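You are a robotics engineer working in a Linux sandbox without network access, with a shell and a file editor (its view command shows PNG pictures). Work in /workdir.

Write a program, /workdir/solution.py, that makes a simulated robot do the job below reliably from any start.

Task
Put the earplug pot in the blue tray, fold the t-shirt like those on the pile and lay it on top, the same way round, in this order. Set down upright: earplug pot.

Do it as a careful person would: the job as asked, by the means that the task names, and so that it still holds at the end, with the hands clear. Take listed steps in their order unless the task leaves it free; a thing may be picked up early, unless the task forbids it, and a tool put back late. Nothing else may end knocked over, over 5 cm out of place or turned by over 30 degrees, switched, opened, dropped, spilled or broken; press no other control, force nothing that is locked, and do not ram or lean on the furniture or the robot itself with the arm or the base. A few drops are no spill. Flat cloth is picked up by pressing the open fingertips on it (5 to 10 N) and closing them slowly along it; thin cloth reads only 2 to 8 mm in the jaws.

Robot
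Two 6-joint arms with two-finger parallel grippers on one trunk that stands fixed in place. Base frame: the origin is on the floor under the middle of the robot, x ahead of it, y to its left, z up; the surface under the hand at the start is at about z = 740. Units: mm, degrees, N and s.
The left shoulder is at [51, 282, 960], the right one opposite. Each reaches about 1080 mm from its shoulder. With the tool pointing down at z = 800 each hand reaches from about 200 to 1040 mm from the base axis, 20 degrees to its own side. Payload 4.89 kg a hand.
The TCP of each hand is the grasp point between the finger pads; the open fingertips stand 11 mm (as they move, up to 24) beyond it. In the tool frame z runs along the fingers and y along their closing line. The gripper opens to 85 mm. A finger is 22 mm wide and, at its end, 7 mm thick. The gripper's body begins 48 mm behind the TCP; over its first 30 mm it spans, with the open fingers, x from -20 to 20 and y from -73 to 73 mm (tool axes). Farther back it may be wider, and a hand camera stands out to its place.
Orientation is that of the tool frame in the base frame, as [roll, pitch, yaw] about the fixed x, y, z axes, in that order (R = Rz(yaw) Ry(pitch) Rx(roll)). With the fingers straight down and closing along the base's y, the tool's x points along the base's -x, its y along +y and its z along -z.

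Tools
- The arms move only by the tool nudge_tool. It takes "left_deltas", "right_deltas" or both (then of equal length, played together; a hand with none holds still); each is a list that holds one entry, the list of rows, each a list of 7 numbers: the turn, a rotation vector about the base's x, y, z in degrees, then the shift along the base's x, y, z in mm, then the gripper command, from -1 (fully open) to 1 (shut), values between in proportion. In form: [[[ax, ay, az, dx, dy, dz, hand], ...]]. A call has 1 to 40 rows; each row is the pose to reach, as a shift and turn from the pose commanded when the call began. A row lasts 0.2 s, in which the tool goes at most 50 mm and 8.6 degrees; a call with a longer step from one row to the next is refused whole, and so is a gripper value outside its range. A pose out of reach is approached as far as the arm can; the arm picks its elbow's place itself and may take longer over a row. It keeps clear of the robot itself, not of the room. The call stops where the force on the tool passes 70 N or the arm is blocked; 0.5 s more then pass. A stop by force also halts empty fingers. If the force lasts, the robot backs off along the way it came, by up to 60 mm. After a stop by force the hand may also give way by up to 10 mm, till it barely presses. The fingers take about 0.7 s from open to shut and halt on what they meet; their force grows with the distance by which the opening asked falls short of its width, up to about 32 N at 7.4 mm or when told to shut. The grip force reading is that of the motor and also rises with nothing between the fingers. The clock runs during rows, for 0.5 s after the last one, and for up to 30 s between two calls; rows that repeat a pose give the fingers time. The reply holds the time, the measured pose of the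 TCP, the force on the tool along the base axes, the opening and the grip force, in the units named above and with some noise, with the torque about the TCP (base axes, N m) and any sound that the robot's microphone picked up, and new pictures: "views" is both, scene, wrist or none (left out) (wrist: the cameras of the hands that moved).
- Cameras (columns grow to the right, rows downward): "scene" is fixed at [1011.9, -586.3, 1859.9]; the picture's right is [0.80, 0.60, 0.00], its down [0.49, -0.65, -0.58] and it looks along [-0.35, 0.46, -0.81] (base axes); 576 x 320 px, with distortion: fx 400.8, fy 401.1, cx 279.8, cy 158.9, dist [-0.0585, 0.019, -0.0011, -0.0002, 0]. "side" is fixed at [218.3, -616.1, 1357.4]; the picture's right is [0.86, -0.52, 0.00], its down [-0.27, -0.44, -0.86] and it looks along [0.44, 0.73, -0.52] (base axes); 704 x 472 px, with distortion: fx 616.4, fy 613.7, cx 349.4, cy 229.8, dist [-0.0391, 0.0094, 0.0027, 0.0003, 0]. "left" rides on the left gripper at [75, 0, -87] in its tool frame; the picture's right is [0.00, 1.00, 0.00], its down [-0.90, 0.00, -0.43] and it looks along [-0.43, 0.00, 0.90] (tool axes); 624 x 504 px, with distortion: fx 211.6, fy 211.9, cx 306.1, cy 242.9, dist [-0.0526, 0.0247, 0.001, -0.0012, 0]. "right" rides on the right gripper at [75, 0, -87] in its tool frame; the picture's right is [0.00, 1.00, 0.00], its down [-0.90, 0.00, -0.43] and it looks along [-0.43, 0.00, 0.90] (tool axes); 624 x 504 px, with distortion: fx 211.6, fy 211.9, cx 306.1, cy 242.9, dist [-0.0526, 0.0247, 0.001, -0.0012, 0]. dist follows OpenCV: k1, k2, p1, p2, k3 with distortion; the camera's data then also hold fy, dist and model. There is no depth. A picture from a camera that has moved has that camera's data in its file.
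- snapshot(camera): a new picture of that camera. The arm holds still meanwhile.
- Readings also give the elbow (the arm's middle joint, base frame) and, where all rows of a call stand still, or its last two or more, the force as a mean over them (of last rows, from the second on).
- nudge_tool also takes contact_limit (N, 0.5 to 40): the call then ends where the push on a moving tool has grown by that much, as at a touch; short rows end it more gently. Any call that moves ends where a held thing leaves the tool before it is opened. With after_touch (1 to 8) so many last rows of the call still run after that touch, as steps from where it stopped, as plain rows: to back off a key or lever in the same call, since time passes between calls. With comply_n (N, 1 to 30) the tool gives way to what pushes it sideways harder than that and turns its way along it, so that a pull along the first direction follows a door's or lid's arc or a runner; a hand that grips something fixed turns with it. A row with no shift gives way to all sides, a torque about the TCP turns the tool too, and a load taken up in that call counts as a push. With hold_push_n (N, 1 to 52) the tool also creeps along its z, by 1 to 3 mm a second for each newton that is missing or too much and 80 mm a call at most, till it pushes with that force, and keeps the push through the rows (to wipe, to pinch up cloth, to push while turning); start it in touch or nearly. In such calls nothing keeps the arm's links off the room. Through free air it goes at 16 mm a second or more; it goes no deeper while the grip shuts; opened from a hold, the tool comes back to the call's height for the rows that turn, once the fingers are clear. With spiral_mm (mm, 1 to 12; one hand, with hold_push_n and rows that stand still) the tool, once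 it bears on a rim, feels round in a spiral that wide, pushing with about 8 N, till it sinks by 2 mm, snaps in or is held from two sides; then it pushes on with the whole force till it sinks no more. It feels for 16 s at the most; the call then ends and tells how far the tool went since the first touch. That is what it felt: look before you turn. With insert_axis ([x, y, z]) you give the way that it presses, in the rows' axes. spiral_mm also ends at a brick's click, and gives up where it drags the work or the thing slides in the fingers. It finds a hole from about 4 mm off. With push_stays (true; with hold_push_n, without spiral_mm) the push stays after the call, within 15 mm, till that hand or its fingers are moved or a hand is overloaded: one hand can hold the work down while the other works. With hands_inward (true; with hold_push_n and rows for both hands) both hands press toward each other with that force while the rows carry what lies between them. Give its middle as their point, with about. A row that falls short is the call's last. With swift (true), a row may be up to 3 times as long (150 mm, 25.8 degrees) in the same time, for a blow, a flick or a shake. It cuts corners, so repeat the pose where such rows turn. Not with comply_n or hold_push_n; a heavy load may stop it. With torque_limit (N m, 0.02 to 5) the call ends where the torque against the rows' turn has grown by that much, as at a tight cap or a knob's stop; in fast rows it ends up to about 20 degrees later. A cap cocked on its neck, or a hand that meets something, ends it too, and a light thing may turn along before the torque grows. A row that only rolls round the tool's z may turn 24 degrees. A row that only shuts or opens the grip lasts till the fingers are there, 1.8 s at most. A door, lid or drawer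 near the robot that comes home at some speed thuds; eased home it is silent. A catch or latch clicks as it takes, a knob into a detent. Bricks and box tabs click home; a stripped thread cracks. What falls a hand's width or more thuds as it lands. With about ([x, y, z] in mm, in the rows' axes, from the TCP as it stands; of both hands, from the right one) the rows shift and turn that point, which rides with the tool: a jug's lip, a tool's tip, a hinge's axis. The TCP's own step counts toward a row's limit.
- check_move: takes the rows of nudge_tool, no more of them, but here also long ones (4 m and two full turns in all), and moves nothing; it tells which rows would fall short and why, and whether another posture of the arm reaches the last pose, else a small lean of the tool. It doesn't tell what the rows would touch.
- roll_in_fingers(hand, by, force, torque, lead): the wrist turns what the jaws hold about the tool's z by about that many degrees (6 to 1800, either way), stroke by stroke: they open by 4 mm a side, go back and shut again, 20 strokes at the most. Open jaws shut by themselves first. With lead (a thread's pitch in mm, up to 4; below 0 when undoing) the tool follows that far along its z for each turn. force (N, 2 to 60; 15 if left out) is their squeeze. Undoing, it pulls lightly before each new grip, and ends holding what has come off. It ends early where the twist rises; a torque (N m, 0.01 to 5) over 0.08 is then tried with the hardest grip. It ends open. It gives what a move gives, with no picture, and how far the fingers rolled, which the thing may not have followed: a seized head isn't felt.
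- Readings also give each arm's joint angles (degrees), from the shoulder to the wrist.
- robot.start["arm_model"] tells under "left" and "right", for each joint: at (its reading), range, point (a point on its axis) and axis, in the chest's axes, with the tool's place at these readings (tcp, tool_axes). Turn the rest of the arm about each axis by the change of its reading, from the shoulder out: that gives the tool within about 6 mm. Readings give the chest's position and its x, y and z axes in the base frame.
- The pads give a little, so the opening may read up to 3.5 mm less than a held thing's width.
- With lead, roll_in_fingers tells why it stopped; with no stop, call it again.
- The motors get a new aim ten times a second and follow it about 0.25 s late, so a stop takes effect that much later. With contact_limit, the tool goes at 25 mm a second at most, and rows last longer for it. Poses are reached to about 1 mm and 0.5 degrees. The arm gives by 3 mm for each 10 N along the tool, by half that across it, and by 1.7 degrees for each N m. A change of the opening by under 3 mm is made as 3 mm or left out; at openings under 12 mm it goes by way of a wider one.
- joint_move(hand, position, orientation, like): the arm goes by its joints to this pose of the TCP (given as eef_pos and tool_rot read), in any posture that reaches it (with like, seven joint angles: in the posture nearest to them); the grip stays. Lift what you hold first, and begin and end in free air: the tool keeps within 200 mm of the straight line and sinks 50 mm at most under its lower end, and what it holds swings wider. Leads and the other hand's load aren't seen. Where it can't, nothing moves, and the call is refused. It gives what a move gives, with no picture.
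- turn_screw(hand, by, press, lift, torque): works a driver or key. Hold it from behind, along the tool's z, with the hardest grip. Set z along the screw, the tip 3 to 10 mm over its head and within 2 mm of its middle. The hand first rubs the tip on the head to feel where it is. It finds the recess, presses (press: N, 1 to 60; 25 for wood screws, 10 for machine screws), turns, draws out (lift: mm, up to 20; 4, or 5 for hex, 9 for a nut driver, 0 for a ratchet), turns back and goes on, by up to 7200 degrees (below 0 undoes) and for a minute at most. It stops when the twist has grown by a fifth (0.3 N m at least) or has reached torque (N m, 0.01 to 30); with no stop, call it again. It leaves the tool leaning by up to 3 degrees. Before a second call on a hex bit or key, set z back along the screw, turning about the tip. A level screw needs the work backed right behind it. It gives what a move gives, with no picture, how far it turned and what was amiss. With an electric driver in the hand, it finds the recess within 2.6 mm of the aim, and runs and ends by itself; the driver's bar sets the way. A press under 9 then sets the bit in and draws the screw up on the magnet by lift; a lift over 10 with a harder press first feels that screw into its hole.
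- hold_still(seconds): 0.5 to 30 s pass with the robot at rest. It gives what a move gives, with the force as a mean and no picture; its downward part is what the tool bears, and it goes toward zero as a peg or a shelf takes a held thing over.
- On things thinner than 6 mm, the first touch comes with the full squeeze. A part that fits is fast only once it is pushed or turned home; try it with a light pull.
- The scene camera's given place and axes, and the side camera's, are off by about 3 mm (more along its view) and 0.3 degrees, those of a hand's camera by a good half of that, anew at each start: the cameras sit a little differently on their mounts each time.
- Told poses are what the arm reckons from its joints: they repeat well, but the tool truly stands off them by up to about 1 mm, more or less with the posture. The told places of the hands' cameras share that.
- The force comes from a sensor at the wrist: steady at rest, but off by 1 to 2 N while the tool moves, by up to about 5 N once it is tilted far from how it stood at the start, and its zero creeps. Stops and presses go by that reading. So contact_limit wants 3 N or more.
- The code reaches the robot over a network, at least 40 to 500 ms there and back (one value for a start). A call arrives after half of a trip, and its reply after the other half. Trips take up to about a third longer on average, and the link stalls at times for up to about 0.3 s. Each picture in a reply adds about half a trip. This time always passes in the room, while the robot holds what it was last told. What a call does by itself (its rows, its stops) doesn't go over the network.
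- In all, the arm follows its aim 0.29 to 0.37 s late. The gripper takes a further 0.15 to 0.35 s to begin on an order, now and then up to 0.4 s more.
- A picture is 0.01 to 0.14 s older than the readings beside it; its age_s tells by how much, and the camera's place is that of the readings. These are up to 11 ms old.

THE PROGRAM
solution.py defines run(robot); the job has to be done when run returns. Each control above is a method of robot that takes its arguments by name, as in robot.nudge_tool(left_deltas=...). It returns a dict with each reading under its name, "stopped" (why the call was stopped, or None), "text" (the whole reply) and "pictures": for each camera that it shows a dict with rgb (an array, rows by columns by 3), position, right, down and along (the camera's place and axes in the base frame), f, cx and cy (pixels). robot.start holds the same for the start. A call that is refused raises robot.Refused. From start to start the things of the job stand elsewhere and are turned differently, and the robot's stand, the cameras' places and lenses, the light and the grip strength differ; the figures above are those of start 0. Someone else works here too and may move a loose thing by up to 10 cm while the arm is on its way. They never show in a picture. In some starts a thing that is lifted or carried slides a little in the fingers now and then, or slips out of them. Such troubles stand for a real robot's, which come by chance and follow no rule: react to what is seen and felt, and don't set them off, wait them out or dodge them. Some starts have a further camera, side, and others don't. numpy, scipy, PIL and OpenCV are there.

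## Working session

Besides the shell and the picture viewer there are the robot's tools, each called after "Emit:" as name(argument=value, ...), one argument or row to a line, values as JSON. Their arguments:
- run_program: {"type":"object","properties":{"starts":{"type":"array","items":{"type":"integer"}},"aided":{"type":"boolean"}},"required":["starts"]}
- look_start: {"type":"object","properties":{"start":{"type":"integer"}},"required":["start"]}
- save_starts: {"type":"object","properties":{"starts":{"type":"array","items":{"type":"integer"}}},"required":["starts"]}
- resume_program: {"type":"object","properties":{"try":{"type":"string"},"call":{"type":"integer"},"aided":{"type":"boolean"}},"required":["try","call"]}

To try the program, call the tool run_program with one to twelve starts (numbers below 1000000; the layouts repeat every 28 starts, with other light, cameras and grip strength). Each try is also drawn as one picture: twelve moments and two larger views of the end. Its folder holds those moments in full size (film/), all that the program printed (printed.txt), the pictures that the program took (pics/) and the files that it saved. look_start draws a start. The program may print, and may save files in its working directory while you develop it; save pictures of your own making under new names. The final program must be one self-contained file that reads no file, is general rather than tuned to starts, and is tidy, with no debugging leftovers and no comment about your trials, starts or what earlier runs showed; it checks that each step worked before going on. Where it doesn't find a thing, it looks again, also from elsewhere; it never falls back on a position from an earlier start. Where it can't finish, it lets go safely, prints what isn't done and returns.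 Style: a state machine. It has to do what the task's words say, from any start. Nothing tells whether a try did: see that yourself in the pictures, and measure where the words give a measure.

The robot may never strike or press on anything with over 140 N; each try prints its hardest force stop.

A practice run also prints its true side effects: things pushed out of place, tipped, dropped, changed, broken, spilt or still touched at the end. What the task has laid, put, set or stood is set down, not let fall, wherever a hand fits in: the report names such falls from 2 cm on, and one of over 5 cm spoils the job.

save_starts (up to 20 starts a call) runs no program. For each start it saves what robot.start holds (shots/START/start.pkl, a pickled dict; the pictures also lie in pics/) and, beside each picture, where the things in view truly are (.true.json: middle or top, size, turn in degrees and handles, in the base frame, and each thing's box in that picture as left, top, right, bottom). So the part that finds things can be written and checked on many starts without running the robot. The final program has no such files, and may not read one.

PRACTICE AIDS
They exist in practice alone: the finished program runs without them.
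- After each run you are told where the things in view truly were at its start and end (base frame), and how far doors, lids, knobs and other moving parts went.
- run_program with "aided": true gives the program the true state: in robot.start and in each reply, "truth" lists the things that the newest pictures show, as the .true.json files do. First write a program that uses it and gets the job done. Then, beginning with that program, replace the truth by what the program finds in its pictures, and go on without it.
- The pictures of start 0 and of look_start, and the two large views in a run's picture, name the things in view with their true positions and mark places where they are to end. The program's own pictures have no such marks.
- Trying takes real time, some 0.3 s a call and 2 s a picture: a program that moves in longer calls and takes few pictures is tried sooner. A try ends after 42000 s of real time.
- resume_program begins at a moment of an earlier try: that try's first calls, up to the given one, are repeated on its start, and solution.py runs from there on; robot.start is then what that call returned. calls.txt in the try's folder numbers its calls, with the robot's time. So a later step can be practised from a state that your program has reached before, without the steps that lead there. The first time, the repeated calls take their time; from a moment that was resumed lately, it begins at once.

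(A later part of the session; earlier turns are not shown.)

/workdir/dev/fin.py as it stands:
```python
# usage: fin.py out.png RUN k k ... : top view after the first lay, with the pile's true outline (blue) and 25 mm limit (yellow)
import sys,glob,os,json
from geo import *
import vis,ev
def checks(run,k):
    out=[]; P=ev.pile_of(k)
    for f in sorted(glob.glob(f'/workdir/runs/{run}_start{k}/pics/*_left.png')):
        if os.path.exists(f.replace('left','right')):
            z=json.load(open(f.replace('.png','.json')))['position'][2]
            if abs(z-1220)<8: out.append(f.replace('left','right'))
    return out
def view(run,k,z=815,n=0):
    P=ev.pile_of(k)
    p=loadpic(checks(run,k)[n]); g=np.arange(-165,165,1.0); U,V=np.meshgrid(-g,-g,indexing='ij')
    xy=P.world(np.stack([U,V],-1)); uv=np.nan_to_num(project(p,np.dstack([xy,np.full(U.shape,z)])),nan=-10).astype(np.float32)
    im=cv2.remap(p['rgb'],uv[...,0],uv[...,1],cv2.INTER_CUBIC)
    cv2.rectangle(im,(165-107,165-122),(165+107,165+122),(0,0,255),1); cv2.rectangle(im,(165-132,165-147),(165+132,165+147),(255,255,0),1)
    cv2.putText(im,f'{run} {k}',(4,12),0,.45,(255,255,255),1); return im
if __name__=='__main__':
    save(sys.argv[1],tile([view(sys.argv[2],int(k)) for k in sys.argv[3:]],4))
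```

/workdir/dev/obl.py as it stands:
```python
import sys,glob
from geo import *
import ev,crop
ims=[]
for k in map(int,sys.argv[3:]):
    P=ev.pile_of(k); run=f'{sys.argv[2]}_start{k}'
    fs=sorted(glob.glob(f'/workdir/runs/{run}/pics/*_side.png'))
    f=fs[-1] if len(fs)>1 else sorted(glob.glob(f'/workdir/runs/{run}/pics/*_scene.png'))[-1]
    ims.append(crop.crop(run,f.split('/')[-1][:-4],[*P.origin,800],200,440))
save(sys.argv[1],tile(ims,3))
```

View /workdir/runs/035_start203/film.png

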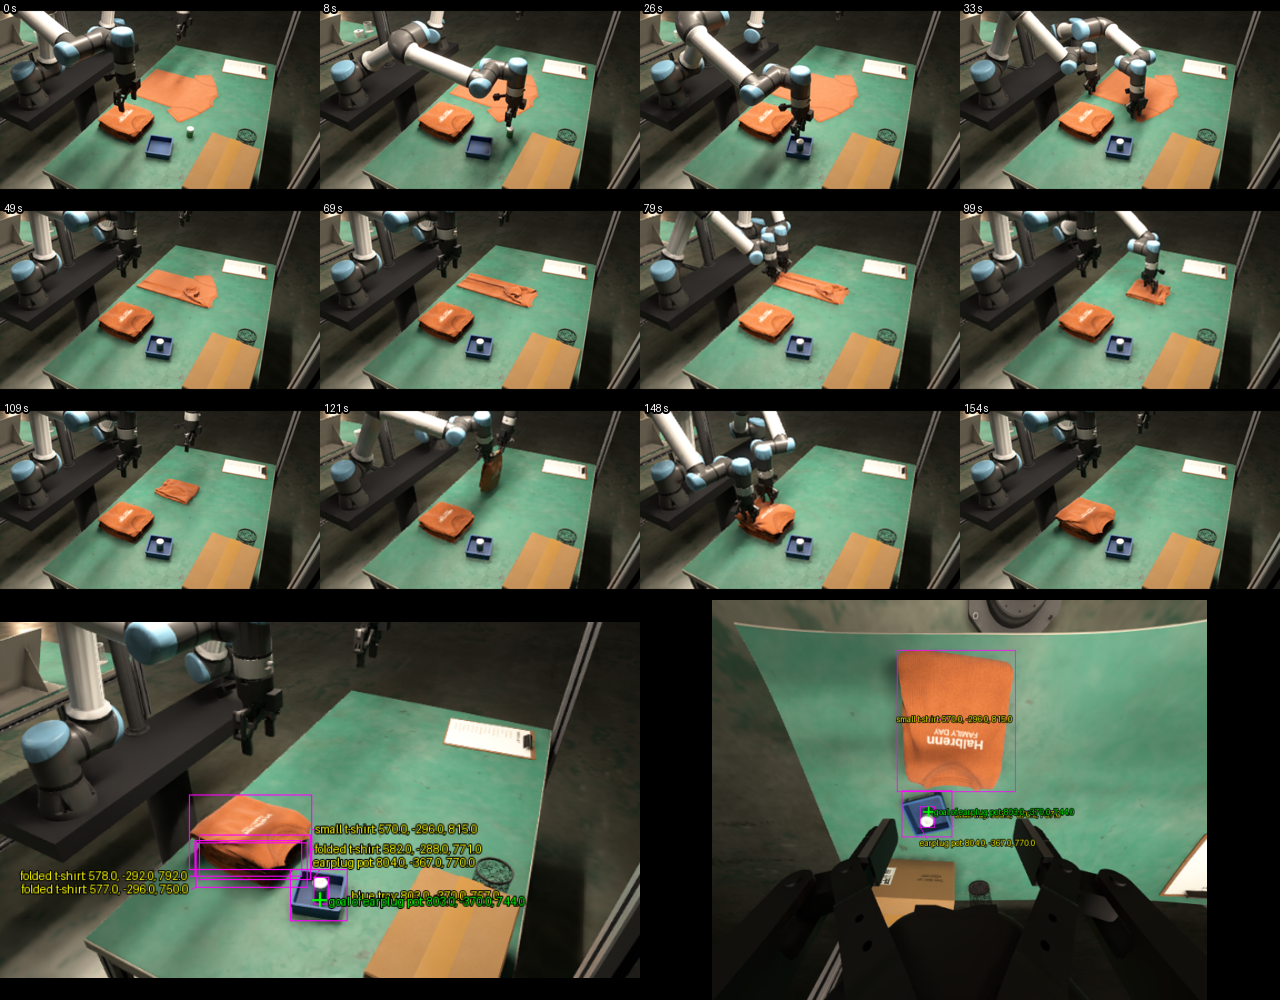

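Emit:
run_program(
  starts=[197,198,200,202,204,205,207,209],
)

```text
start 197: the program ran to its end; ended at 163 s after 47 calls; force stops 0; side effects: none; picture: runs/036_start197/film.png
truly, at the start (base frame, mm): earplug pot middle [820.0, -6.0, 766.0], turned -150.0 degrees; tray top [698.0, -205.0, 744.0], turned -90.0 degrees; small t-shirt middle [680.0, 362.0, 742.0], its own corners (two of the hem, then the upper outer ends) [[417.0, 185.0, 742.0], [424.0, 549.0, 742.0], [813.0, 633.0, 743.0], [801.0, 85.0, 742.0]], the middle of its top edge [904.0, 357.0, 742.0], 100% lying open; folded t-shirt middle [482.0, -114.0, 792.0], turned -91.0 degrees; folded t-shirt middle [487.0, -108.0, 771.0], turned -90.0 degrees; folded t-shirt middle [480.0, -117.0, 750.0], turned -92.0 degrees; blue tray middle [698.0, -205.0, 757.0], turned -90.0 degrees
truly, at the end (base frame, mm): earplug pot middle [699.0, -206.0, 770.0], turned -149.0 degrees; tray top [698.0, -205.0, 744.0], turned -90.0 degrees; small t-shirt middle [474.0, -116.0, 814.0], its own corners (two of the hem, then the upper outer ends) [[579.0, -75.0, 806.0], [572.0, -167.0, 807.0], [517.0, -70.0, 818.0], [523.0, -167.0, 825.0]], the middle of its top edge [603.0, -115.0, 801.0], 28% lying open; folded t-shirt middle [482.0, -114.0, 792.0], turned -91.0 degrees; folded t-shirt middle [487.0, -108.0, 771.0], turned -90.0 degrees; folded t-shirt middle [480.0, -117.0, 750.0], turned -92.0 degrees; blue tray middle [698.0, -205.0, 757.0], turned -90.0 degrees
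Done.

start 198: the program ran to its end; ended at 147 s after 44 calls; force stops 0; side effects: none; picture: runs/036_start198/film.png
truly, at the start (base frame, mm): earplug pot middle [733.0, -162.0, 766.0], turned -133.0 degrees; tray top [772.0, -320.0, 744.0], turned -98.0 degrees; small t-shirt middle [638.0, 222.0, 742.0], its own corners (two of the hem, then the upper outer ends) [[378.0, 40.0, 742.0], [379.0, 405.0, 742.0], [765.0, 496.0, 743.0], [764.0, -53.0, 743.0]], the middle of its top edge [862.0, 221.0, 742.0], 100% lying open; folded t-shirt middle [511.0, -250.0, 792.0], turned -91.0 degrees; folded t-shirt middle [516.0, -244.0, 771.0], turned -90.0 degrees; folded t-shirt middle [510.0, -253.0, 750.0], turned -92.0 degrees; blue tray middle [772.0, -320.0, 757.0], turned -98.0 degrees
truly, at the end (base frame, mm): earplug pot middle [774.0, -319.0, 770.0], turned -133.0 degrees; tray top [772.0, -320.0, 744.0], turned -98.0 degrees; small t-shirt middle [504.0, -244.0, 815.0], its own corners (two of the hem, then the upper outer ends) [[602.0, -201.0, 807.0], [591.0, -292.0, 807.0], [550.0, -201.0, 815.0], [556.0, -298.0, 828.0]], the middle of its top edge [638.0, -244.0, 793.0], 28% lying open; folded t-shirt middle [511.0, -250.0, 792.0], turned -91.0 degrees; folded t-shirt middle [516.0, -244.0, 771.0], turned -90.0 degrees; folded t-shirt middle [510.0, -253.0, 750.0], turned -92.0 degrees; blue tray middle [772.0, -320.0, 757.0], turned -98.0 degrees
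Done.

start 200: the program ran to its end; ended at 148 s after 45 calls; force stops 0; side effects: none; picture: runs/036_start200/film.png
truly, at the start (base frame, mm): earplug pot middle [803.0, -99.0, 766.0], turned 36.0 degrees; tray top [819.0, -235.0, 744.0], turned -86.0 degrees; small t-shirt middle [669.0, 282.0, 742.0], its own corners (two of the hem, then the upper outer ends) [[400.0, 114.0, 742.0], [419.0, 478.0, 742.0], [810.0, 550.0, 743.0], [781.0, 2.0, 743.0]], the middle of its top edge [893.0, 271.0, 742.0], 100% lying open; folded t-shirt middle [547.0, -110.0, 792.0], turned -93.0 degrees; folded t-shirt middle [551.0, -106.0, 771.0], turned -92.0 degrees; folded t-shirt middle [545.0, -114.0, 750.0], turned -94.0 degrees; blue tray middle [819.0, -235.0, 757.0], turned -86.0 degrees
truly, at the end (base frame, mm): earplug pot middle [820.0, -234.0, 770.0], turned 35.0 degrees; tray top [819.0, -235.0, 744.0], turned -86.0 degrees; small t-shirt middle [542.0, -116.0, 816.0], its own corners (two of the hem, then the upper outer ends) [[654.0, -74.0, 807.0], [631.0, -184.0, 808.0], [593.0, -91.0, 810.0], [596.0, -158.0, 833.0]], the middle of its top edge [667.0, -118.0, 802.0], 27% lying open; folded t-shirt middle [547.0, -110.0, 792.0], turned -93.0 degrees; folded t-shirt middle [551.0, -106.0, 771.0], turned -92.0 degrees; folded t-shirt middle [545.0, -114.0, 750.0], turned -94.0 degrees; blue tray middle [819.0, -235.0, 757.0], turned -86.0 degrees
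Done.

start 202: the program ran to its end; ended at 145 s after 45 calls; force stops 0; side effects: none; picture: runs/036_start202/film.png
truly, at the start (base frame, mm): earplug pot middle [853.0, -108.0, 766.0], turned -40.0 degrees; tray top [770.0, -310.0, 744.0], turned -114.0 degrees; small t-shirt middle [709.0, 213.0, 742.0], its own corners (two of the hem, then the upper outer ends) [[448.0, 32.0, 742.0], [451.0, 397.0, 742.0], [838.0, 486.0, 743.0], [834.0, -62.0, 743.0]], the middle of its top edge [933.0, 211.0, 742.0], 100% lying open; folded t-shirt middle [528.0, -282.0, 792.0], turned -85.0 degrees; folded t-shirt middle [535.0, -271.0, 771.0], turned -83.0 degrees; folded t-shirt middle [530.0, -280.0, 750.0], turned -86.0 degrees; blue tray middle [770.0, -310.0, 757.0], turned -114.0 degrees
truly, at the end (base frame, mm): earplug pot middle [769.0, -312.0, 770.0], turned -40.0 degrees; tray top [770.0, -310.0, 744.0], turned -114.0 degrees; small t-shirt middle [518.0, -285.0, 815.0], its own corners (two of the hem, then the upper outer ends) [[608.0, -226.0, 809.0], [614.0, -333.0, 807.0], [560.0, -240.0, 818.0], [584.0, -301.0, 824.0]], the middle of its top edge [646.0, -267.0, 803.0], 29% lying open; folded t-shirt middle [528.0, -282.0, 792.0], turned -85.0 degrees; folded t-shirt middle [535.0, -271.0, 771.0], turned -83.0 degrees; folded t-shirt middle [530.0, -280.0, 750.0], turned -86.0 degrees; blue tray middle [770.0, -310.0, 757.0], turned -114.0 degrees
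Done.

start 204: the program ran to its end; ended at 153 s after 46 calls; force stops 0; side effects: none; picture: runs/036_start204/film.png
truly, at the start (base frame, mm): earplug pot middle [739.0, 55.0, 766.0], turned 106.0 degrees; tray top [910.0, -103.0, 744.0], turned -87.0 degrees; small t-shirt middle [759.0, 300.0, 742.0], its own corners (two of the hem, then the upper outer ends) [[499.0, 118.0, 742.0], [499.0, 482.0, 743.0], [886.0, 574.0, 743.0], [886.0, 26.0, 743.0]], the middle of its top edge [983.0, 300.0, 742.0], 100% lying open; folded t-shirt middle [645.0, -171.0, 792.0], turned -102.0 degrees; folded t-shirt middle [650.0, -175.0, 771.0], turned -101.0 degrees; folded t-shirt middle [644.0, -179.0, 750.0], turned -104.0 degrees
truly, at the end (base frame, mm): earplug pot middle [911.0, -107.0, 770.0], turned 92.0 degrees; tray top [910.0, -103.0, 744.0], turned -87.0 degrees; small t-shirt middle [633.0, -166.0, 815.0], its own corners (two of the hem, then the upper outer ends) [[734.0, -148.0, 810.0], [707.0, -236.0, 807.0], [688.0, -131.0, 819.0], [676.0, -221.0, 826.0]], the middle of its top edge [763.0, -187.0, 804.0], 29% lying open; folded t-shirt middle [645.0, -171.0, 792.0], turned -102.0 degrees; folded t-shirt middle [650.0, -175.0, 771.0], turned -101.0 degrees; folded t-shirt middle [644.0, -179.0, 750.0], turned -104.0 degrees; blue tray middle [910.0, -103.0, 757.0], turned -87.0 degrees
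Done.

start 205: the program ran to its end; ended at 153 s after 44 calls; force stops 0; side effects: none; picture: runs/036_start205/film.png
truly, at the start (base frame, mm): earplug pot middle [789.0, -69.0, 766.0], turned 152.0 degrees; tray top [771.0, -194.0, 744.0], turned -96.0 degrees; small t-shirt middle [595.0, 275.0, 742.0], its own corners (two of the hem, then the upper outer ends) [[325.0, 109.0, 742.0], [347.0, 473.0, 742.0], [738.0, 542.0, 743.0], [705.0, -6.0, 743.0]], the middle of its top edge [819.0, 262.0, 742.0], 100% lying open; folded t-shirt middle [501.0, -197.0, 792.0], turned -97.0 degrees; folded t-shirt middle [505.0, -197.0, 771.0], turned -96.0 degrees; folded t-shirt middle [499.0, -205.0, 750.0], turned -98.0 degrees; blue tray middle [771.0, -194.0, 757.0], turned -96.0 degrees
truly, at the end (base frame, mm): earplug pot middle [769.0, -195.0, 770.0], turned 122.0 degrees; tray top [771.0, -194.0, 744.0], turned -96.0 degrees; small t-shirt middle [497.0, -200.0, 816.0], its own corners (two of the hem, then the upper outer ends) [[602.0, -184.0, 807.0], [591.0, -259.0, 809.0], [547.0, -155.0, 820.0], [539.0, -252.0, 825.0]], the middle of its top edge [613.0, -218.0, 804.0], 26% lying open; folded t-shirt middle [501.0, -197.0, 792.0], turned -97.0 degrees; folded t-shirt middle [505.0, -197.0, 771.0], turned -96.0 degrees; folded t-shirt middle [499.0, -205.0, 750.0], turned -98.0 degrees; blue tray middle [771.0, -194.0, 757.0], turned -96.0 degrees
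Done.

start 207: the program ran to its end; ended at 170 s after 46 calls; force stops 0; side effects: none; picture: runs/036_start207/film.png
truly, at the start (base frame, mm): earplug pot middle [652.0, 11.0, 766.0], turned -32.0 degrees; tray top [820.0, -202.0, 744.0], turned -83.0 degrees; small t-shirt middle [702.0, 281.0, 742.0], its own corners (two of the hem, then the upper outer ends) [[449.0, 90.0, 742.0], [436.0, 454.0, 742.0], [819.0, 560.0, 743.0], [838.0, 11.0, 743.0]], the middle of its top edge [926.0, 289.0, 742.0], 100% lying open; folded t-shirt middle [558.0, -166.0, 792.0], turned -90.0 degrees; folded t-shirt middle [565.0, -160.0, 771.0], turned -89.0 degrees; folded t-shirt middle [557.0, -168.0, 750.0], turned -91.0 degrees; blue tray middle [820.0, -202.0, 757.0], turned -83.0 degrees
truly, at the end (base frame, mm): earplug pot middle [819.0, -200.0, 770.0], turned 19.0 degrees; tray top [820.0, -202.0, 744.0], turned -83.0 degrees; small t-shirt middle [554.0, -167.0, 815.0], its own corners (two of the hem, then the upper outer ends) [[656.0, -121.0, 809.0], [654.0, -218.0, 808.0], [599.0, -124.0, 814.0], [611.0, -202.0, 824.0]], the middle of its top edge [681.0, -155.0, 798.0], 28% lying open; folded t-shirt middle [558.0, -166.0, 792.0], turned -90.0 degrees; folded t-shirt middle [565.0, -160.0, 771.0], turned -89.0 degrees; folded t-shirt middle [557.0, -168.0, 750.0], turned -91.0 degrees; blue tray middle [820.0, -202.0, 757.0], turned -83.0 degrees
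Done.

start 209: the program ran to its end; ended at 155 s after 44 calls; force stops 0; side effects: none; picture: runs/036_start209/film.png
truly, at the start (base frame, mm): earplug pot middle [827.0, -234.0, 766.0], turned 160.0 degrees; tray top [824.0, -369.0, 744.0], turned -78.0 degrees; small t-shirt middle [689.0, 161.0, 742.0], its own corners (two of the hem, then the upper outer ends) [[430.0, -23.0, 742.0], [428.0, 342.0, 742.0], [814.0, 436.0, 743.0], [817.0, -113.0, 742.0]], the middle of its top edge [913.0, 162.0, 742.0], 100% lying open; folded t-shirt middle [589.0, -362.0, 792.0], turned -92.0 degrees; folded t-shirt middle [593.0, -358.0, 771.0], turned -91.0 degrees; folded t-shirt middle [587.0, -366.0, 750.0], turned -93.0 degrees; blue tray middle [824.0, -369.0, 757.0], turned -78.0 degrees
truly, at the end (base frame, mm): earplug pot middle [825.0, -370.0, 770.0], turned 180.0 degrees; tray top [824.0, -369.0, 744.0], turned -78.0 degrees; small t-shirt middle [584.0, -365.0, 815.0], its own corners (two of the hem, then the upper outer ends) [[686.0, -317.0, 819.0], [680.0, -421.0, 816.0], [639.0, -332.0, 810.0], [636.0, -407.0, 830.0]], the middle of its top edge [709.0, -365.0, 799.0], 28% lying open; folded t-shirt middle [588.0, -362.0, 792.0], turned -92.0 degrees; folded t-shirt middle [593.0, -358.0, 771.0], turned -91.0 degrees; folded t-shirt middle [587.0, -366.0, 750.0], turned -93.0 degrees; blue tray middle [824.0, -369.0, 757.0], turned -78.0 degrees
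Done.
```

```bash
cd /workdir/dev; cmp ../solution.py solution_035.py && echo same; python fin.py o.png 036 197 198 200 202 204 205 207 209; python obl.py o2.png 036 197 198 200 202 204 205 207 209
```

```text
same
```

View /workdir/dev/o.png

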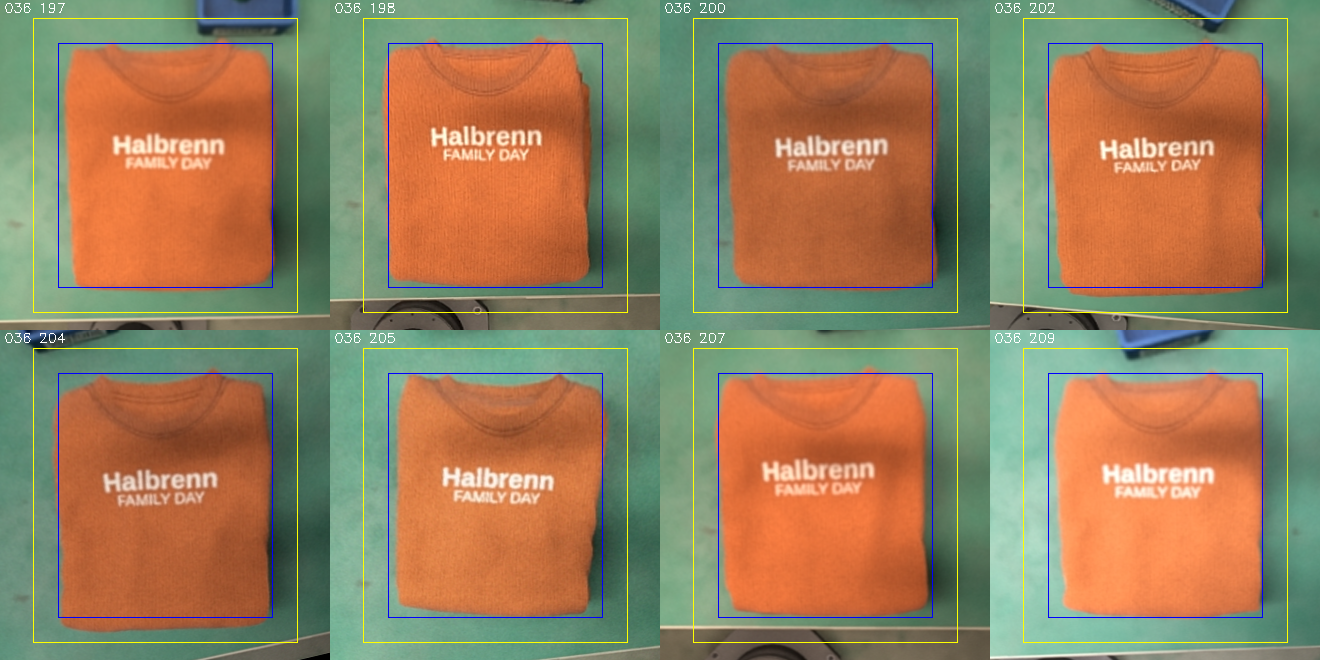

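View /workdir/dev/o2.png

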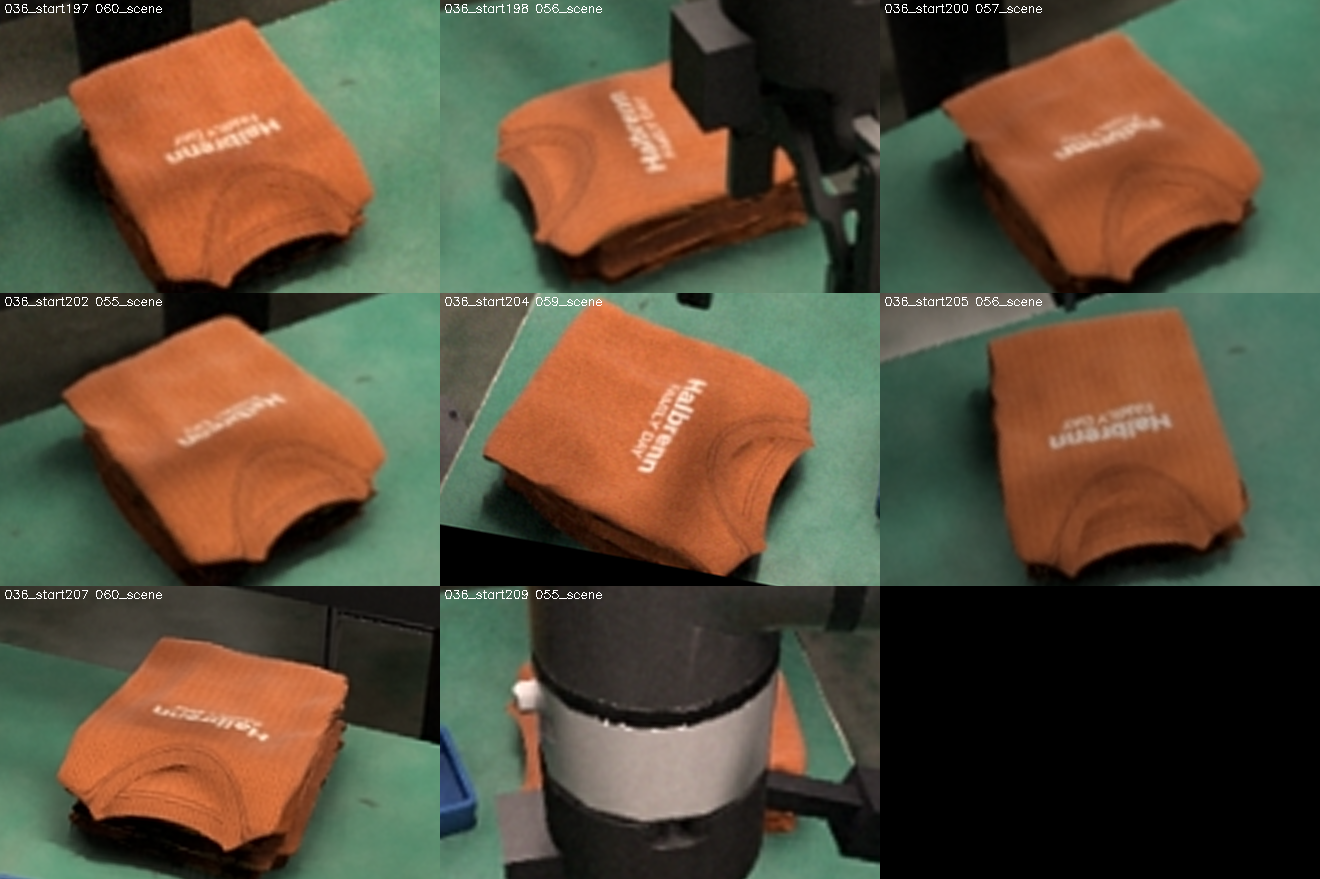

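Emit:
run_program(
  starts=[211,212,214,216,217,219,221,223],
)

```text
start 211: the program ran to its end; ended at 173 s after 45 calls; force stops 0; side effects: none; picture: runs/037_start211/film.png
truly, at the start (base frame, mm): earplug pot middle [750.0, 69.0, 766.0], turned 49.0 degrees; tray top [850.0, -153.0, 744.0], turned -83.0 degrees; small t-shirt middle [739.0, 346.0, 742.0], its own corners (two of the hem, then the upper outer ends) [[477.0, 167.0, 742.0], [482.0, 532.0, 742.0], [870.0, 618.0, 743.0], [862.0, 70.0, 743.0]], the middle of its top edge [963.0, 343.0, 742.0], 100% lying open; folded t-shirt middle [615.0, -150.0, 792.0], turned -92.0 degrees; folded t-shirt middle [619.0, -146.0, 771.0], turned -91.0 degrees; folded t-shirt middle [614.0, -154.0, 750.0], turned -94.0 degrees; blue tray middle [850.0, -153.0, 757.0], turned -83.0 degrees
truly, at the end (base frame, mm): earplug pot middle [851.0, -152.0, 770.0], turned 50.0 degrees; tray top [850.0, -153.0, 744.0], turned -83.0 degrees; small t-shirt middle [607.0, -147.0, 815.0], its own corners (two of the hem, then the upper outer ends) [[702.0, -112.0, 818.0], [704.0, -198.0, 808.0], [660.0, -102.0, 816.0], [653.0, -189.0, 831.0]], the middle of its top edge [737.0, -145.0, 800.0], 28% lying open; folded t-shirt middle [615.0, -150.0, 792.0], turned -92.0 degrees; folded t-shirt middle [619.0, -146.0, 771.0], turned -91.0 degrees; folded t-shirt middle [614.0, -154.0, 750.0], turned -94.0 degrees; blue tray middle [850.0, -153.0, 757.0], turned -83.0 degrees
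Done.

start 212: the program ran to its end; ended at 220 s after 79 calls; force stops 0; side effects: none; picture: runs/037_start212/film.png
truly, at the start (base frame, mm): earplug pot middle [861.0, -18.0, 766.0], turned 122.0 degrees; tray top [900.0, -129.0, 744.0], turned -69.0 degrees; small t-shirt middle [787.0, 339.0, 742.0], its own corners (two of the hem, then the upper outer ends) [[520.0, 168.0, 742.0], [535.0, 533.0, 742.0], [925.0, 608.0, 742.0], [902.0, 60.0, 742.0]], the middle of its top edge [1011.0, 330.0, 742.0], 100% lying open; folded t-shirt middle [632.0, -161.0, 792.0], turned -84.0 degrees; folded t-shirt middle [639.0, -150.0, 771.0], turned -82.0 degrees; folded t-shirt middle [635.0, -159.0, 750.0], turned -85.0 degrees; blue tray middle [900.0, -129.0, 757.0], turned -69.0 degrees
truly, at the end (base frame, mm): earplug pot middle [903.0, -128.0, 770.0], turned 116.0 degrees; tray top [900.0, -129.0, 744.0], turned -69.0 degrees; small t-shirt middle [636.0, -162.0, 815.0], its own corners (two of the hem, then the upper outer ends) [[728.0, -123.0, 812.0], [745.0, -203.0, 813.0], [683.0, -120.0, 819.0], [696.0, -192.0, 822.0]], the middle of its top edge [754.0, -148.0, 799.0], 27% lying open; folded t-shirt middle [632.0, -161.0, 792.0], turned -84.0 degrees; folded t-shirt middle [639.0, -150.0, 771.0], turned -82.0 degrees; folded t-shirt middle [635.0, -159.0, 750.0], turned -85.0 degrees; blue tray middle [900.0, -129.0, 757.0], turned -69.0 degrees
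Done.

start 214: the program ran to its end; ended at 147 s after 46 calls; force stops 0; side effects: none; picture: runs/037_start214/film.png
truly, at the start (base frame, mm): earplug pot middle [797.0, -28.0, 766.0], turned 109.0 degrees; tray top [850.0, -225.0, 744.0], turned -103.0 degrees; small t-shirt middle [751.0, 267.0, 742.0], its own corners (two of the hem, then the upper outer ends) [[474.0, 113.0, 742.0], [512.0, 475.0, 742.0], [906.0, 527.0, 743.0], [848.0, -19.0, 743.0]], the middle of its top edge [974.0, 243.0, 742.0], 100% lying open; folded t-shirt middle [620.0, -241.0, 792.0], turned -85.0 degrees; folded t-shirt middle [627.0, -231.0, 771.0], turned -84.0 degrees; folded t-shirt middle [622.0, -239.0, 750.0], turned -86.0 degrees; blue tray middle [850.0, -225.0, 757.0], turned -103.0 degrees
truly, at the end (base frame, mm): earplug pot middle [852.0, -224.0, 770.0], turned 109.0 degrees; tray top [850.0, -225.0, 744.0], turned -103.0 degrees; small t-shirt middle [614.0, -238.0, 815.0], its own corners (two of the hem, then the upper outer ends) [[701.0, -180.0, 808.0], [704.0, -267.0, 808.0], [658.0, -193.0, 813.0], [673.0, -279.0, 828.0]], the middle of its top edge [745.0, -226.0, 794.0], 29% lying open; folded t-shirt middle [620.0, -241.0, 792.0], turned -85.0 degrees; folded t-shirt middle [627.0, -231.0, 771.0], turned -84.0 degrees; folded t-shirt middle [622.0, -239.0, 750.0], turned -86.0 degrees; blue tray middle [850.0, -225.0, 757.0], turned -103.0 degrees
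Done.

start 216: the program ran to its end; ended at 150 s after 46 calls; force stops 0; side effects: none; picture: runs/037_start216/film.png
truly, at the start (base frame, mm): earplug pot middle [694.0, -4.0, 766.0], turned 165.0 degrees; tray top [829.0, -222.0, 744.0], turned -144.0 degrees; small t-shirt middle [705.0, 279.0, 742.0], its own corners (two of the hem, then the upper outer ends) [[455.0, 84.0, 742.0], [437.0, 449.0, 742.0], [818.0, 560.0, 743.0], [845.0, 11.0, 743.0]], the middle of its top edge [929.0, 290.0, 742.0], 100% lying open; folded t-shirt middle [569.0, -213.0, 792.0], turned -91.0 degrees; folded t-shirt middle [574.0, -207.0, 771.0], turned -90.0 degrees; folded t-shirt middle [567.0, -215.0, 750.0], turned -92.0 degrees; blue tray middle [829.0, -222.0, 757.0], turned -144.0 degrees
truly, at the end (base frame, mm): earplug pot middle [828.0, -221.0, 770.0], turned 165.0 degrees; tray top [829.0, -222.0, 744.0], turned -144.0 degrees; small t-shirt middle [563.0, -213.0, 814.0], its own corners (two of the hem, then the upper outer ends) [[662.0, -175.0, 810.0], [664.0, -260.0, 807.0], [611.0, -189.0, 811.0], [618.0, -258.0, 822.0]], the middle of its top edge [692.0, -209.0, 799.0], 28% lying open; folded t-shirt middle [569.0, -213.0, 792.0], turned -91.0 degrees; folded t-shirt middle [574.0, -207.0, 771.0], turned -90.0 degrees; folded t-shirt middle [567.0, -215.0, 750.0], turned -92.0 degrees; blue tray middle [829.0, -222.0, 757.0], turned -144.0 degrees
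Done.

start 217: the program ran to its end; ended at 141 s after 43 calls; force stops 0; side effects: none; picture: runs/037_start217/film.png
truly, at the start (base frame, mm): earplug pot middle [746.0, -154.0, 766.0], turned -100.0 degrees; tray top [751.0, -331.0, 744.0], turned -73.0 degrees; small t-shirt middle [582.0, 213.0, 742.0], its own corners (two of the hem, then the upper outer ends) [[321.0, 32.0, 742.0], [324.0, 397.0, 742.0], [711.0, 486.0, 743.0], [707.0, -63.0, 742.0]], the middle of its top edge [806.0, 211.0, 742.0], 100% lying open; folded t-shirt middle [481.0, -140.0, 792.0], turned -86.0 degrees; folded t-shirt middle [489.0, -131.0, 771.0], turned -85.0 degrees; folded t-shirt middle [484.0, -139.0, 750.0], turned -88.0 degrees; blue tray middle [751.0, -331.0, 757.0], turned -73.0 degrees
truly, at the end (base frame, mm): earplug pot middle [749.0, -329.0, 770.0], turned -100.0 degrees; tray top [751.0, -331.0, 744.0], turned -73.0 degrees; small t-shirt middle [470.0, -142.0, 815.0], its own corners (two of the hem, then the upper outer ends) [[565.0, -91.0, 813.0], [563.0, -185.0, 808.0], [523.0, -115.0, 809.0], [532.0, -189.0, 825.0]], the middle of its top edge [604.0, -131.0, 800.0], 29% lying open; folded t-shirt middle [481.0, -140.0, 792.0], turned -86.0 degrees; folded t-shirt middle [489.0, -131.0, 771.0], turned -85.0 degrees; folded t-shirt middle [484.0, -139.0, 750.0], turned -88.0 degrees; blue tray middle [751.0, -331.0, 757.0], turned -73.0 degrees
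Done.

start 219: the program ran to its end; ended at 139 s after 45 calls; force stops 0; side effects: none; picture: runs/037_start219/film.png
truly, at the start (base frame, mm): earplug pot middle [717.0, -14.0, 766.0], turned -116.0 degrees; tray top [716.0, -133.0, 744.0], turned -80.0 degrees; small t-shirt middle [641.0, 387.0, 742.0], its own corners (two of the hem, then the upper outer ends) [[375.0, 213.0, 742.0], [388.0, 578.0, 742.0], [777.0, 656.0, 743.0], [758.0, 108.0, 743.0]], the middle of its top edge [865.0, 379.0, 742.0], 100% lying open; folded t-shirt middle [470.0, -53.0, 792.0], turned -88.0 degrees; folded t-shirt middle [478.0, -46.0, 771.0], turned -87.0 degrees; folded t-shirt middle [470.0, -54.0, 750.0], turned -90.0 degrees; blue tray middle [716.0, -133.0, 757.0], turned -80.0 degrees
truly, at the end (base frame, mm): earplug pot middle [715.0, -132.0, 770.0], turned -76.0 degrees; tray top [716.0, -133.0, 744.0], turned -80.0 degrees; small t-shirt middle [458.0, -51.0, 814.0], its own corners (two of the hem, then the upper outer ends) [[561.0, -5.0, 807.0], [552.0, -89.0, 811.0], [493.0, -8.0, 816.0], [518.0, -85.0, 829.0]], the middle of its top edge [589.0, -33.0, 803.0], 29% lying open; folded t-shirt middle [470.0, -53.0, 792.0], turned -88.0 degrees; folded t-shirt middle [478.0, -46.0, 771.0], turned -87.0 degrees; folded t-shirt middle [470.0, -54.0, 750.0], turned -90.0 degrees; blue tray middle [716.0, -133.0, 757.0], turned -80.0 degrees
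Done.

start 221: the program ran to its end; ended at 162 s after 46 calls; force stops 0; side effects: none; picture: runs/037_start221/film.png
truly, at the start (base frame, mm): earplug pot middle [920.0, 91.0, 766.0], turned 43.0 degrees; tray top [831.0, -125.0, 744.0], turned -88.0 degrees; small t-shirt middle [670.0, 330.0, 742.0], its own corners (two of the hem, then the upper outer ends) [[420.0, 135.0, 742.0], [401.0, 499.0, 742.0], [782.0, 611.0, 743.0], [811.0, 63.0, 743.0]], the middle of its top edge [894.0, 342.0, 742.0], 100% lying open; folded t-shirt middle [568.0, -73.0, 792.0], turned -88.0 degrees; folded t-shirt middle [576.0, -65.0, 771.0], turned -87.0 degrees; folded t-shirt middle [568.0, -74.0, 750.0], turned -90.0 degrees; blue tray middle [831.0, -125.0, 757.0], turned -88.0 degrees
truly, at the end (base frame, mm): earplug pot middle [834.0, -122.0, 770.0], turned 32.0 degrees; tray top [831.0, -125.0, 744.0], turned -88.0 degrees; small t-shirt middle [569.0, -75.0, 815.0], its own corners (two of the hem, then the upper outer ends) [[667.0, -37.0, 810.0], [674.0, -120.0, 807.0], [607.0, -28.0, 821.0], [617.0, -129.0, 824.0]], the middle of its top edge [692.0, -69.0, 795.0], 27% lying open; folded t-shirt middle [568.0, -73.0, 792.0], turned -88.0 degrees; folded t-shirt middle [576.0, -65.0, 771.0], turned -87.0 degrees; folded t-shirt middle [568.0, -74.0, 750.0], turned -90.0 degrees; blue tray middle [831.0, -125.0, 757.0], turned -88.0 degrees
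Done.

start 223: the program ran to its end; ended at 143 s after 45 calls; force stops 0; side effects: none; picture: runs/037_start223/film.png
truly, at the start (base frame, mm): earplug pot middle [683.0, -61.0, 766.0], turned -68.0 degrees; tray top [754.0, -245.0, 744.0], turned -88.0 degrees; small t-shirt middle [678.0, 259.0, 742.0], its own corners (two of the hem, then the upper outer ends) [[446.0, 42.0, 742.0], [396.0, 404.0, 742.0], [765.0, 548.0, 743.0], [842.0, 5.0, 743.0]], the middle of its top edge [900.0, 290.0, 742.0], 100% lying open; folded t-shirt middle [519.0, -250.0, 792.0], turned -92.0 degrees; folded t-shirt middle [523.0, -246.0, 771.0], turned -91.0 degrees; folded t-shirt middle [517.0, -254.0, 750.0], turned -93.0 degrees; blue tray middle [754.0, -245.0, 757.0], turned -88.0 degrees
truly, at the end (base frame, mm): earplug pot middle [752.0, -244.0, 770.0], turned -67.0 degrees; tray top [754.0, -245.0, 744.0], turned -88.0 degrees; small t-shirt middle [509.0, -252.0, 815.0], its own corners (two of the hem, then the upper outer ends) [[604.0, -206.0, 807.0], [597.0, -306.0, 807.0], [565.0, -206.0, 815.0], [574.0, -300.0, 824.0]], the middle of its top edge [639.0, -255.0, 803.0], 28% lying open; folded t-shirt middle [519.0, -250.0, 792.0], turned -92.0 degrees; folded t-shirt middle [523.0, -246.0, 771.0], turned -91.0 degrees; folded t-shirt middle [517.0, -254.0, 750.0], turned -93.0 degrees; blue tray middle [754.0, -245.0, 757.0], turned -88.0 degrees
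Done.
```

```bash
cd /workdir/dev; python fin.py o.png 037 211 212 214 216 217 219 221 223; python obl.py o2.png 037 211 212 214 216 217 219 221 223; cut -c1-200 ../runs/037_start212/calls.txt | head -60; ls ../runs/037_start212/pics | grep png | head -70 | tr '\n' ' '
```

```text
1 2.4 s nudge_tool
2 5.0 s nudge_tool
3 7.9 s nudge_tool
4 9.1 s nudge_tool
5 11.8 s nudge_tool
6 14.5 s nudge_tool
7 15.7 s nudge_tool
8 18.4 s nudge_tool
9 21.1 s nudge_tool
10 22.3 s nudge_tool
11 25.0 s nudge_tool
12 27.8 s nudge_tool
13 28.9 s nudge_tool
14 31.6 s nudge_tool
15 34.4 s nudge_tool
16 35.5 s nudge_tool
17 38.2 s nudge_tool
18 40.9 s nudge_tool
19 42.3 s nudge_tool
20 45.1 s nudge_tool
21 47.8 s nudge_tool
22 49.0 s nudge_tool
23 51.7 s nudge_tool
24 54.5 s nudge_tool
25 55.6 s nudge_tool
26 58.3 s nudge_tool
27 61.1 s nudge_tool
28 62.2 s nudge_tool
29 64.9 s nudge_tool
30 67.7 s nudge_tool
31 69.0 s nudge_tool
32 71.8 s nudge_tool
33 74.6 s nudge_tool
34 75.9 s nudge_tool
35 78.6 s nudge_tool
36 81.3 s nudge_tool
37 82.5 s nudge_tool
38 85.5 s nudge_tool
39 87.4 s nudge_tool
40 89.5 s nudge_tool
41 90.6 s nudge_tool
42 93.3 s nudge_tool
43 96.7 s nudge_tool
44 99.4 s nudge_tool
45 102.8 s nudge_tool
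46 106.2 s nudge_tool
47 108.9 s nudge_tool
48 112.4 s nudge_tool
49 116.9 s nudge_tool
50 120.0 s nudge_tool
51 124.0 s nudge_tool
52 127.3 s nudge_tool
53 130.8 s nudge_tool
54 135.4 s nudge_tool
55 138.5 s nudge_tool
56 142.2 s nudge_tool
57 145.6 s nudge_tool
58 148.1 s nudge_tool
59 151.4 s nudge_tool
60 154.3 s nudge_tool
000_left.png 000_right.png 000_scene.png 000_side.png 001_right.png 002_left.png 002_right.png 002_scene.png 003_left.png 003_right.png 003_scene.png 004_right.png 005_left.png 005_right.png 005_scene.png 006_left.png 006_right.png 006_scene.png 007_right.png 008_left.png 008_right.png 008_scene.png 009_left.png 009_right.png 009_scene.png 010_right.png 011_left.png 011_right.png 011_scene.png 012_left.png 012_right.png 012_scene.png 013_right.png 014_left.png 014_right.png 014_scene.png 015_left.png 015_right.png 015_scene.png 016_right.png 017_left.png 017_right.png 017_scene.png 018_left.png 018_right.png 018_scene.png 019_right.png 020_left.png 020_right.png 020_scene.png 021_left.png 021_right.png 021_scene.png 022_right.png 023_left.png 023_right.png 023_scene.png 024_left.png 024_right.png 024_scene.png 025_right.png 026_left.png 026_right.png 026_scene.png 027_left.png 027_right.png 027_scene.png 028_right.png 029_left.png 029_right.png 
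```

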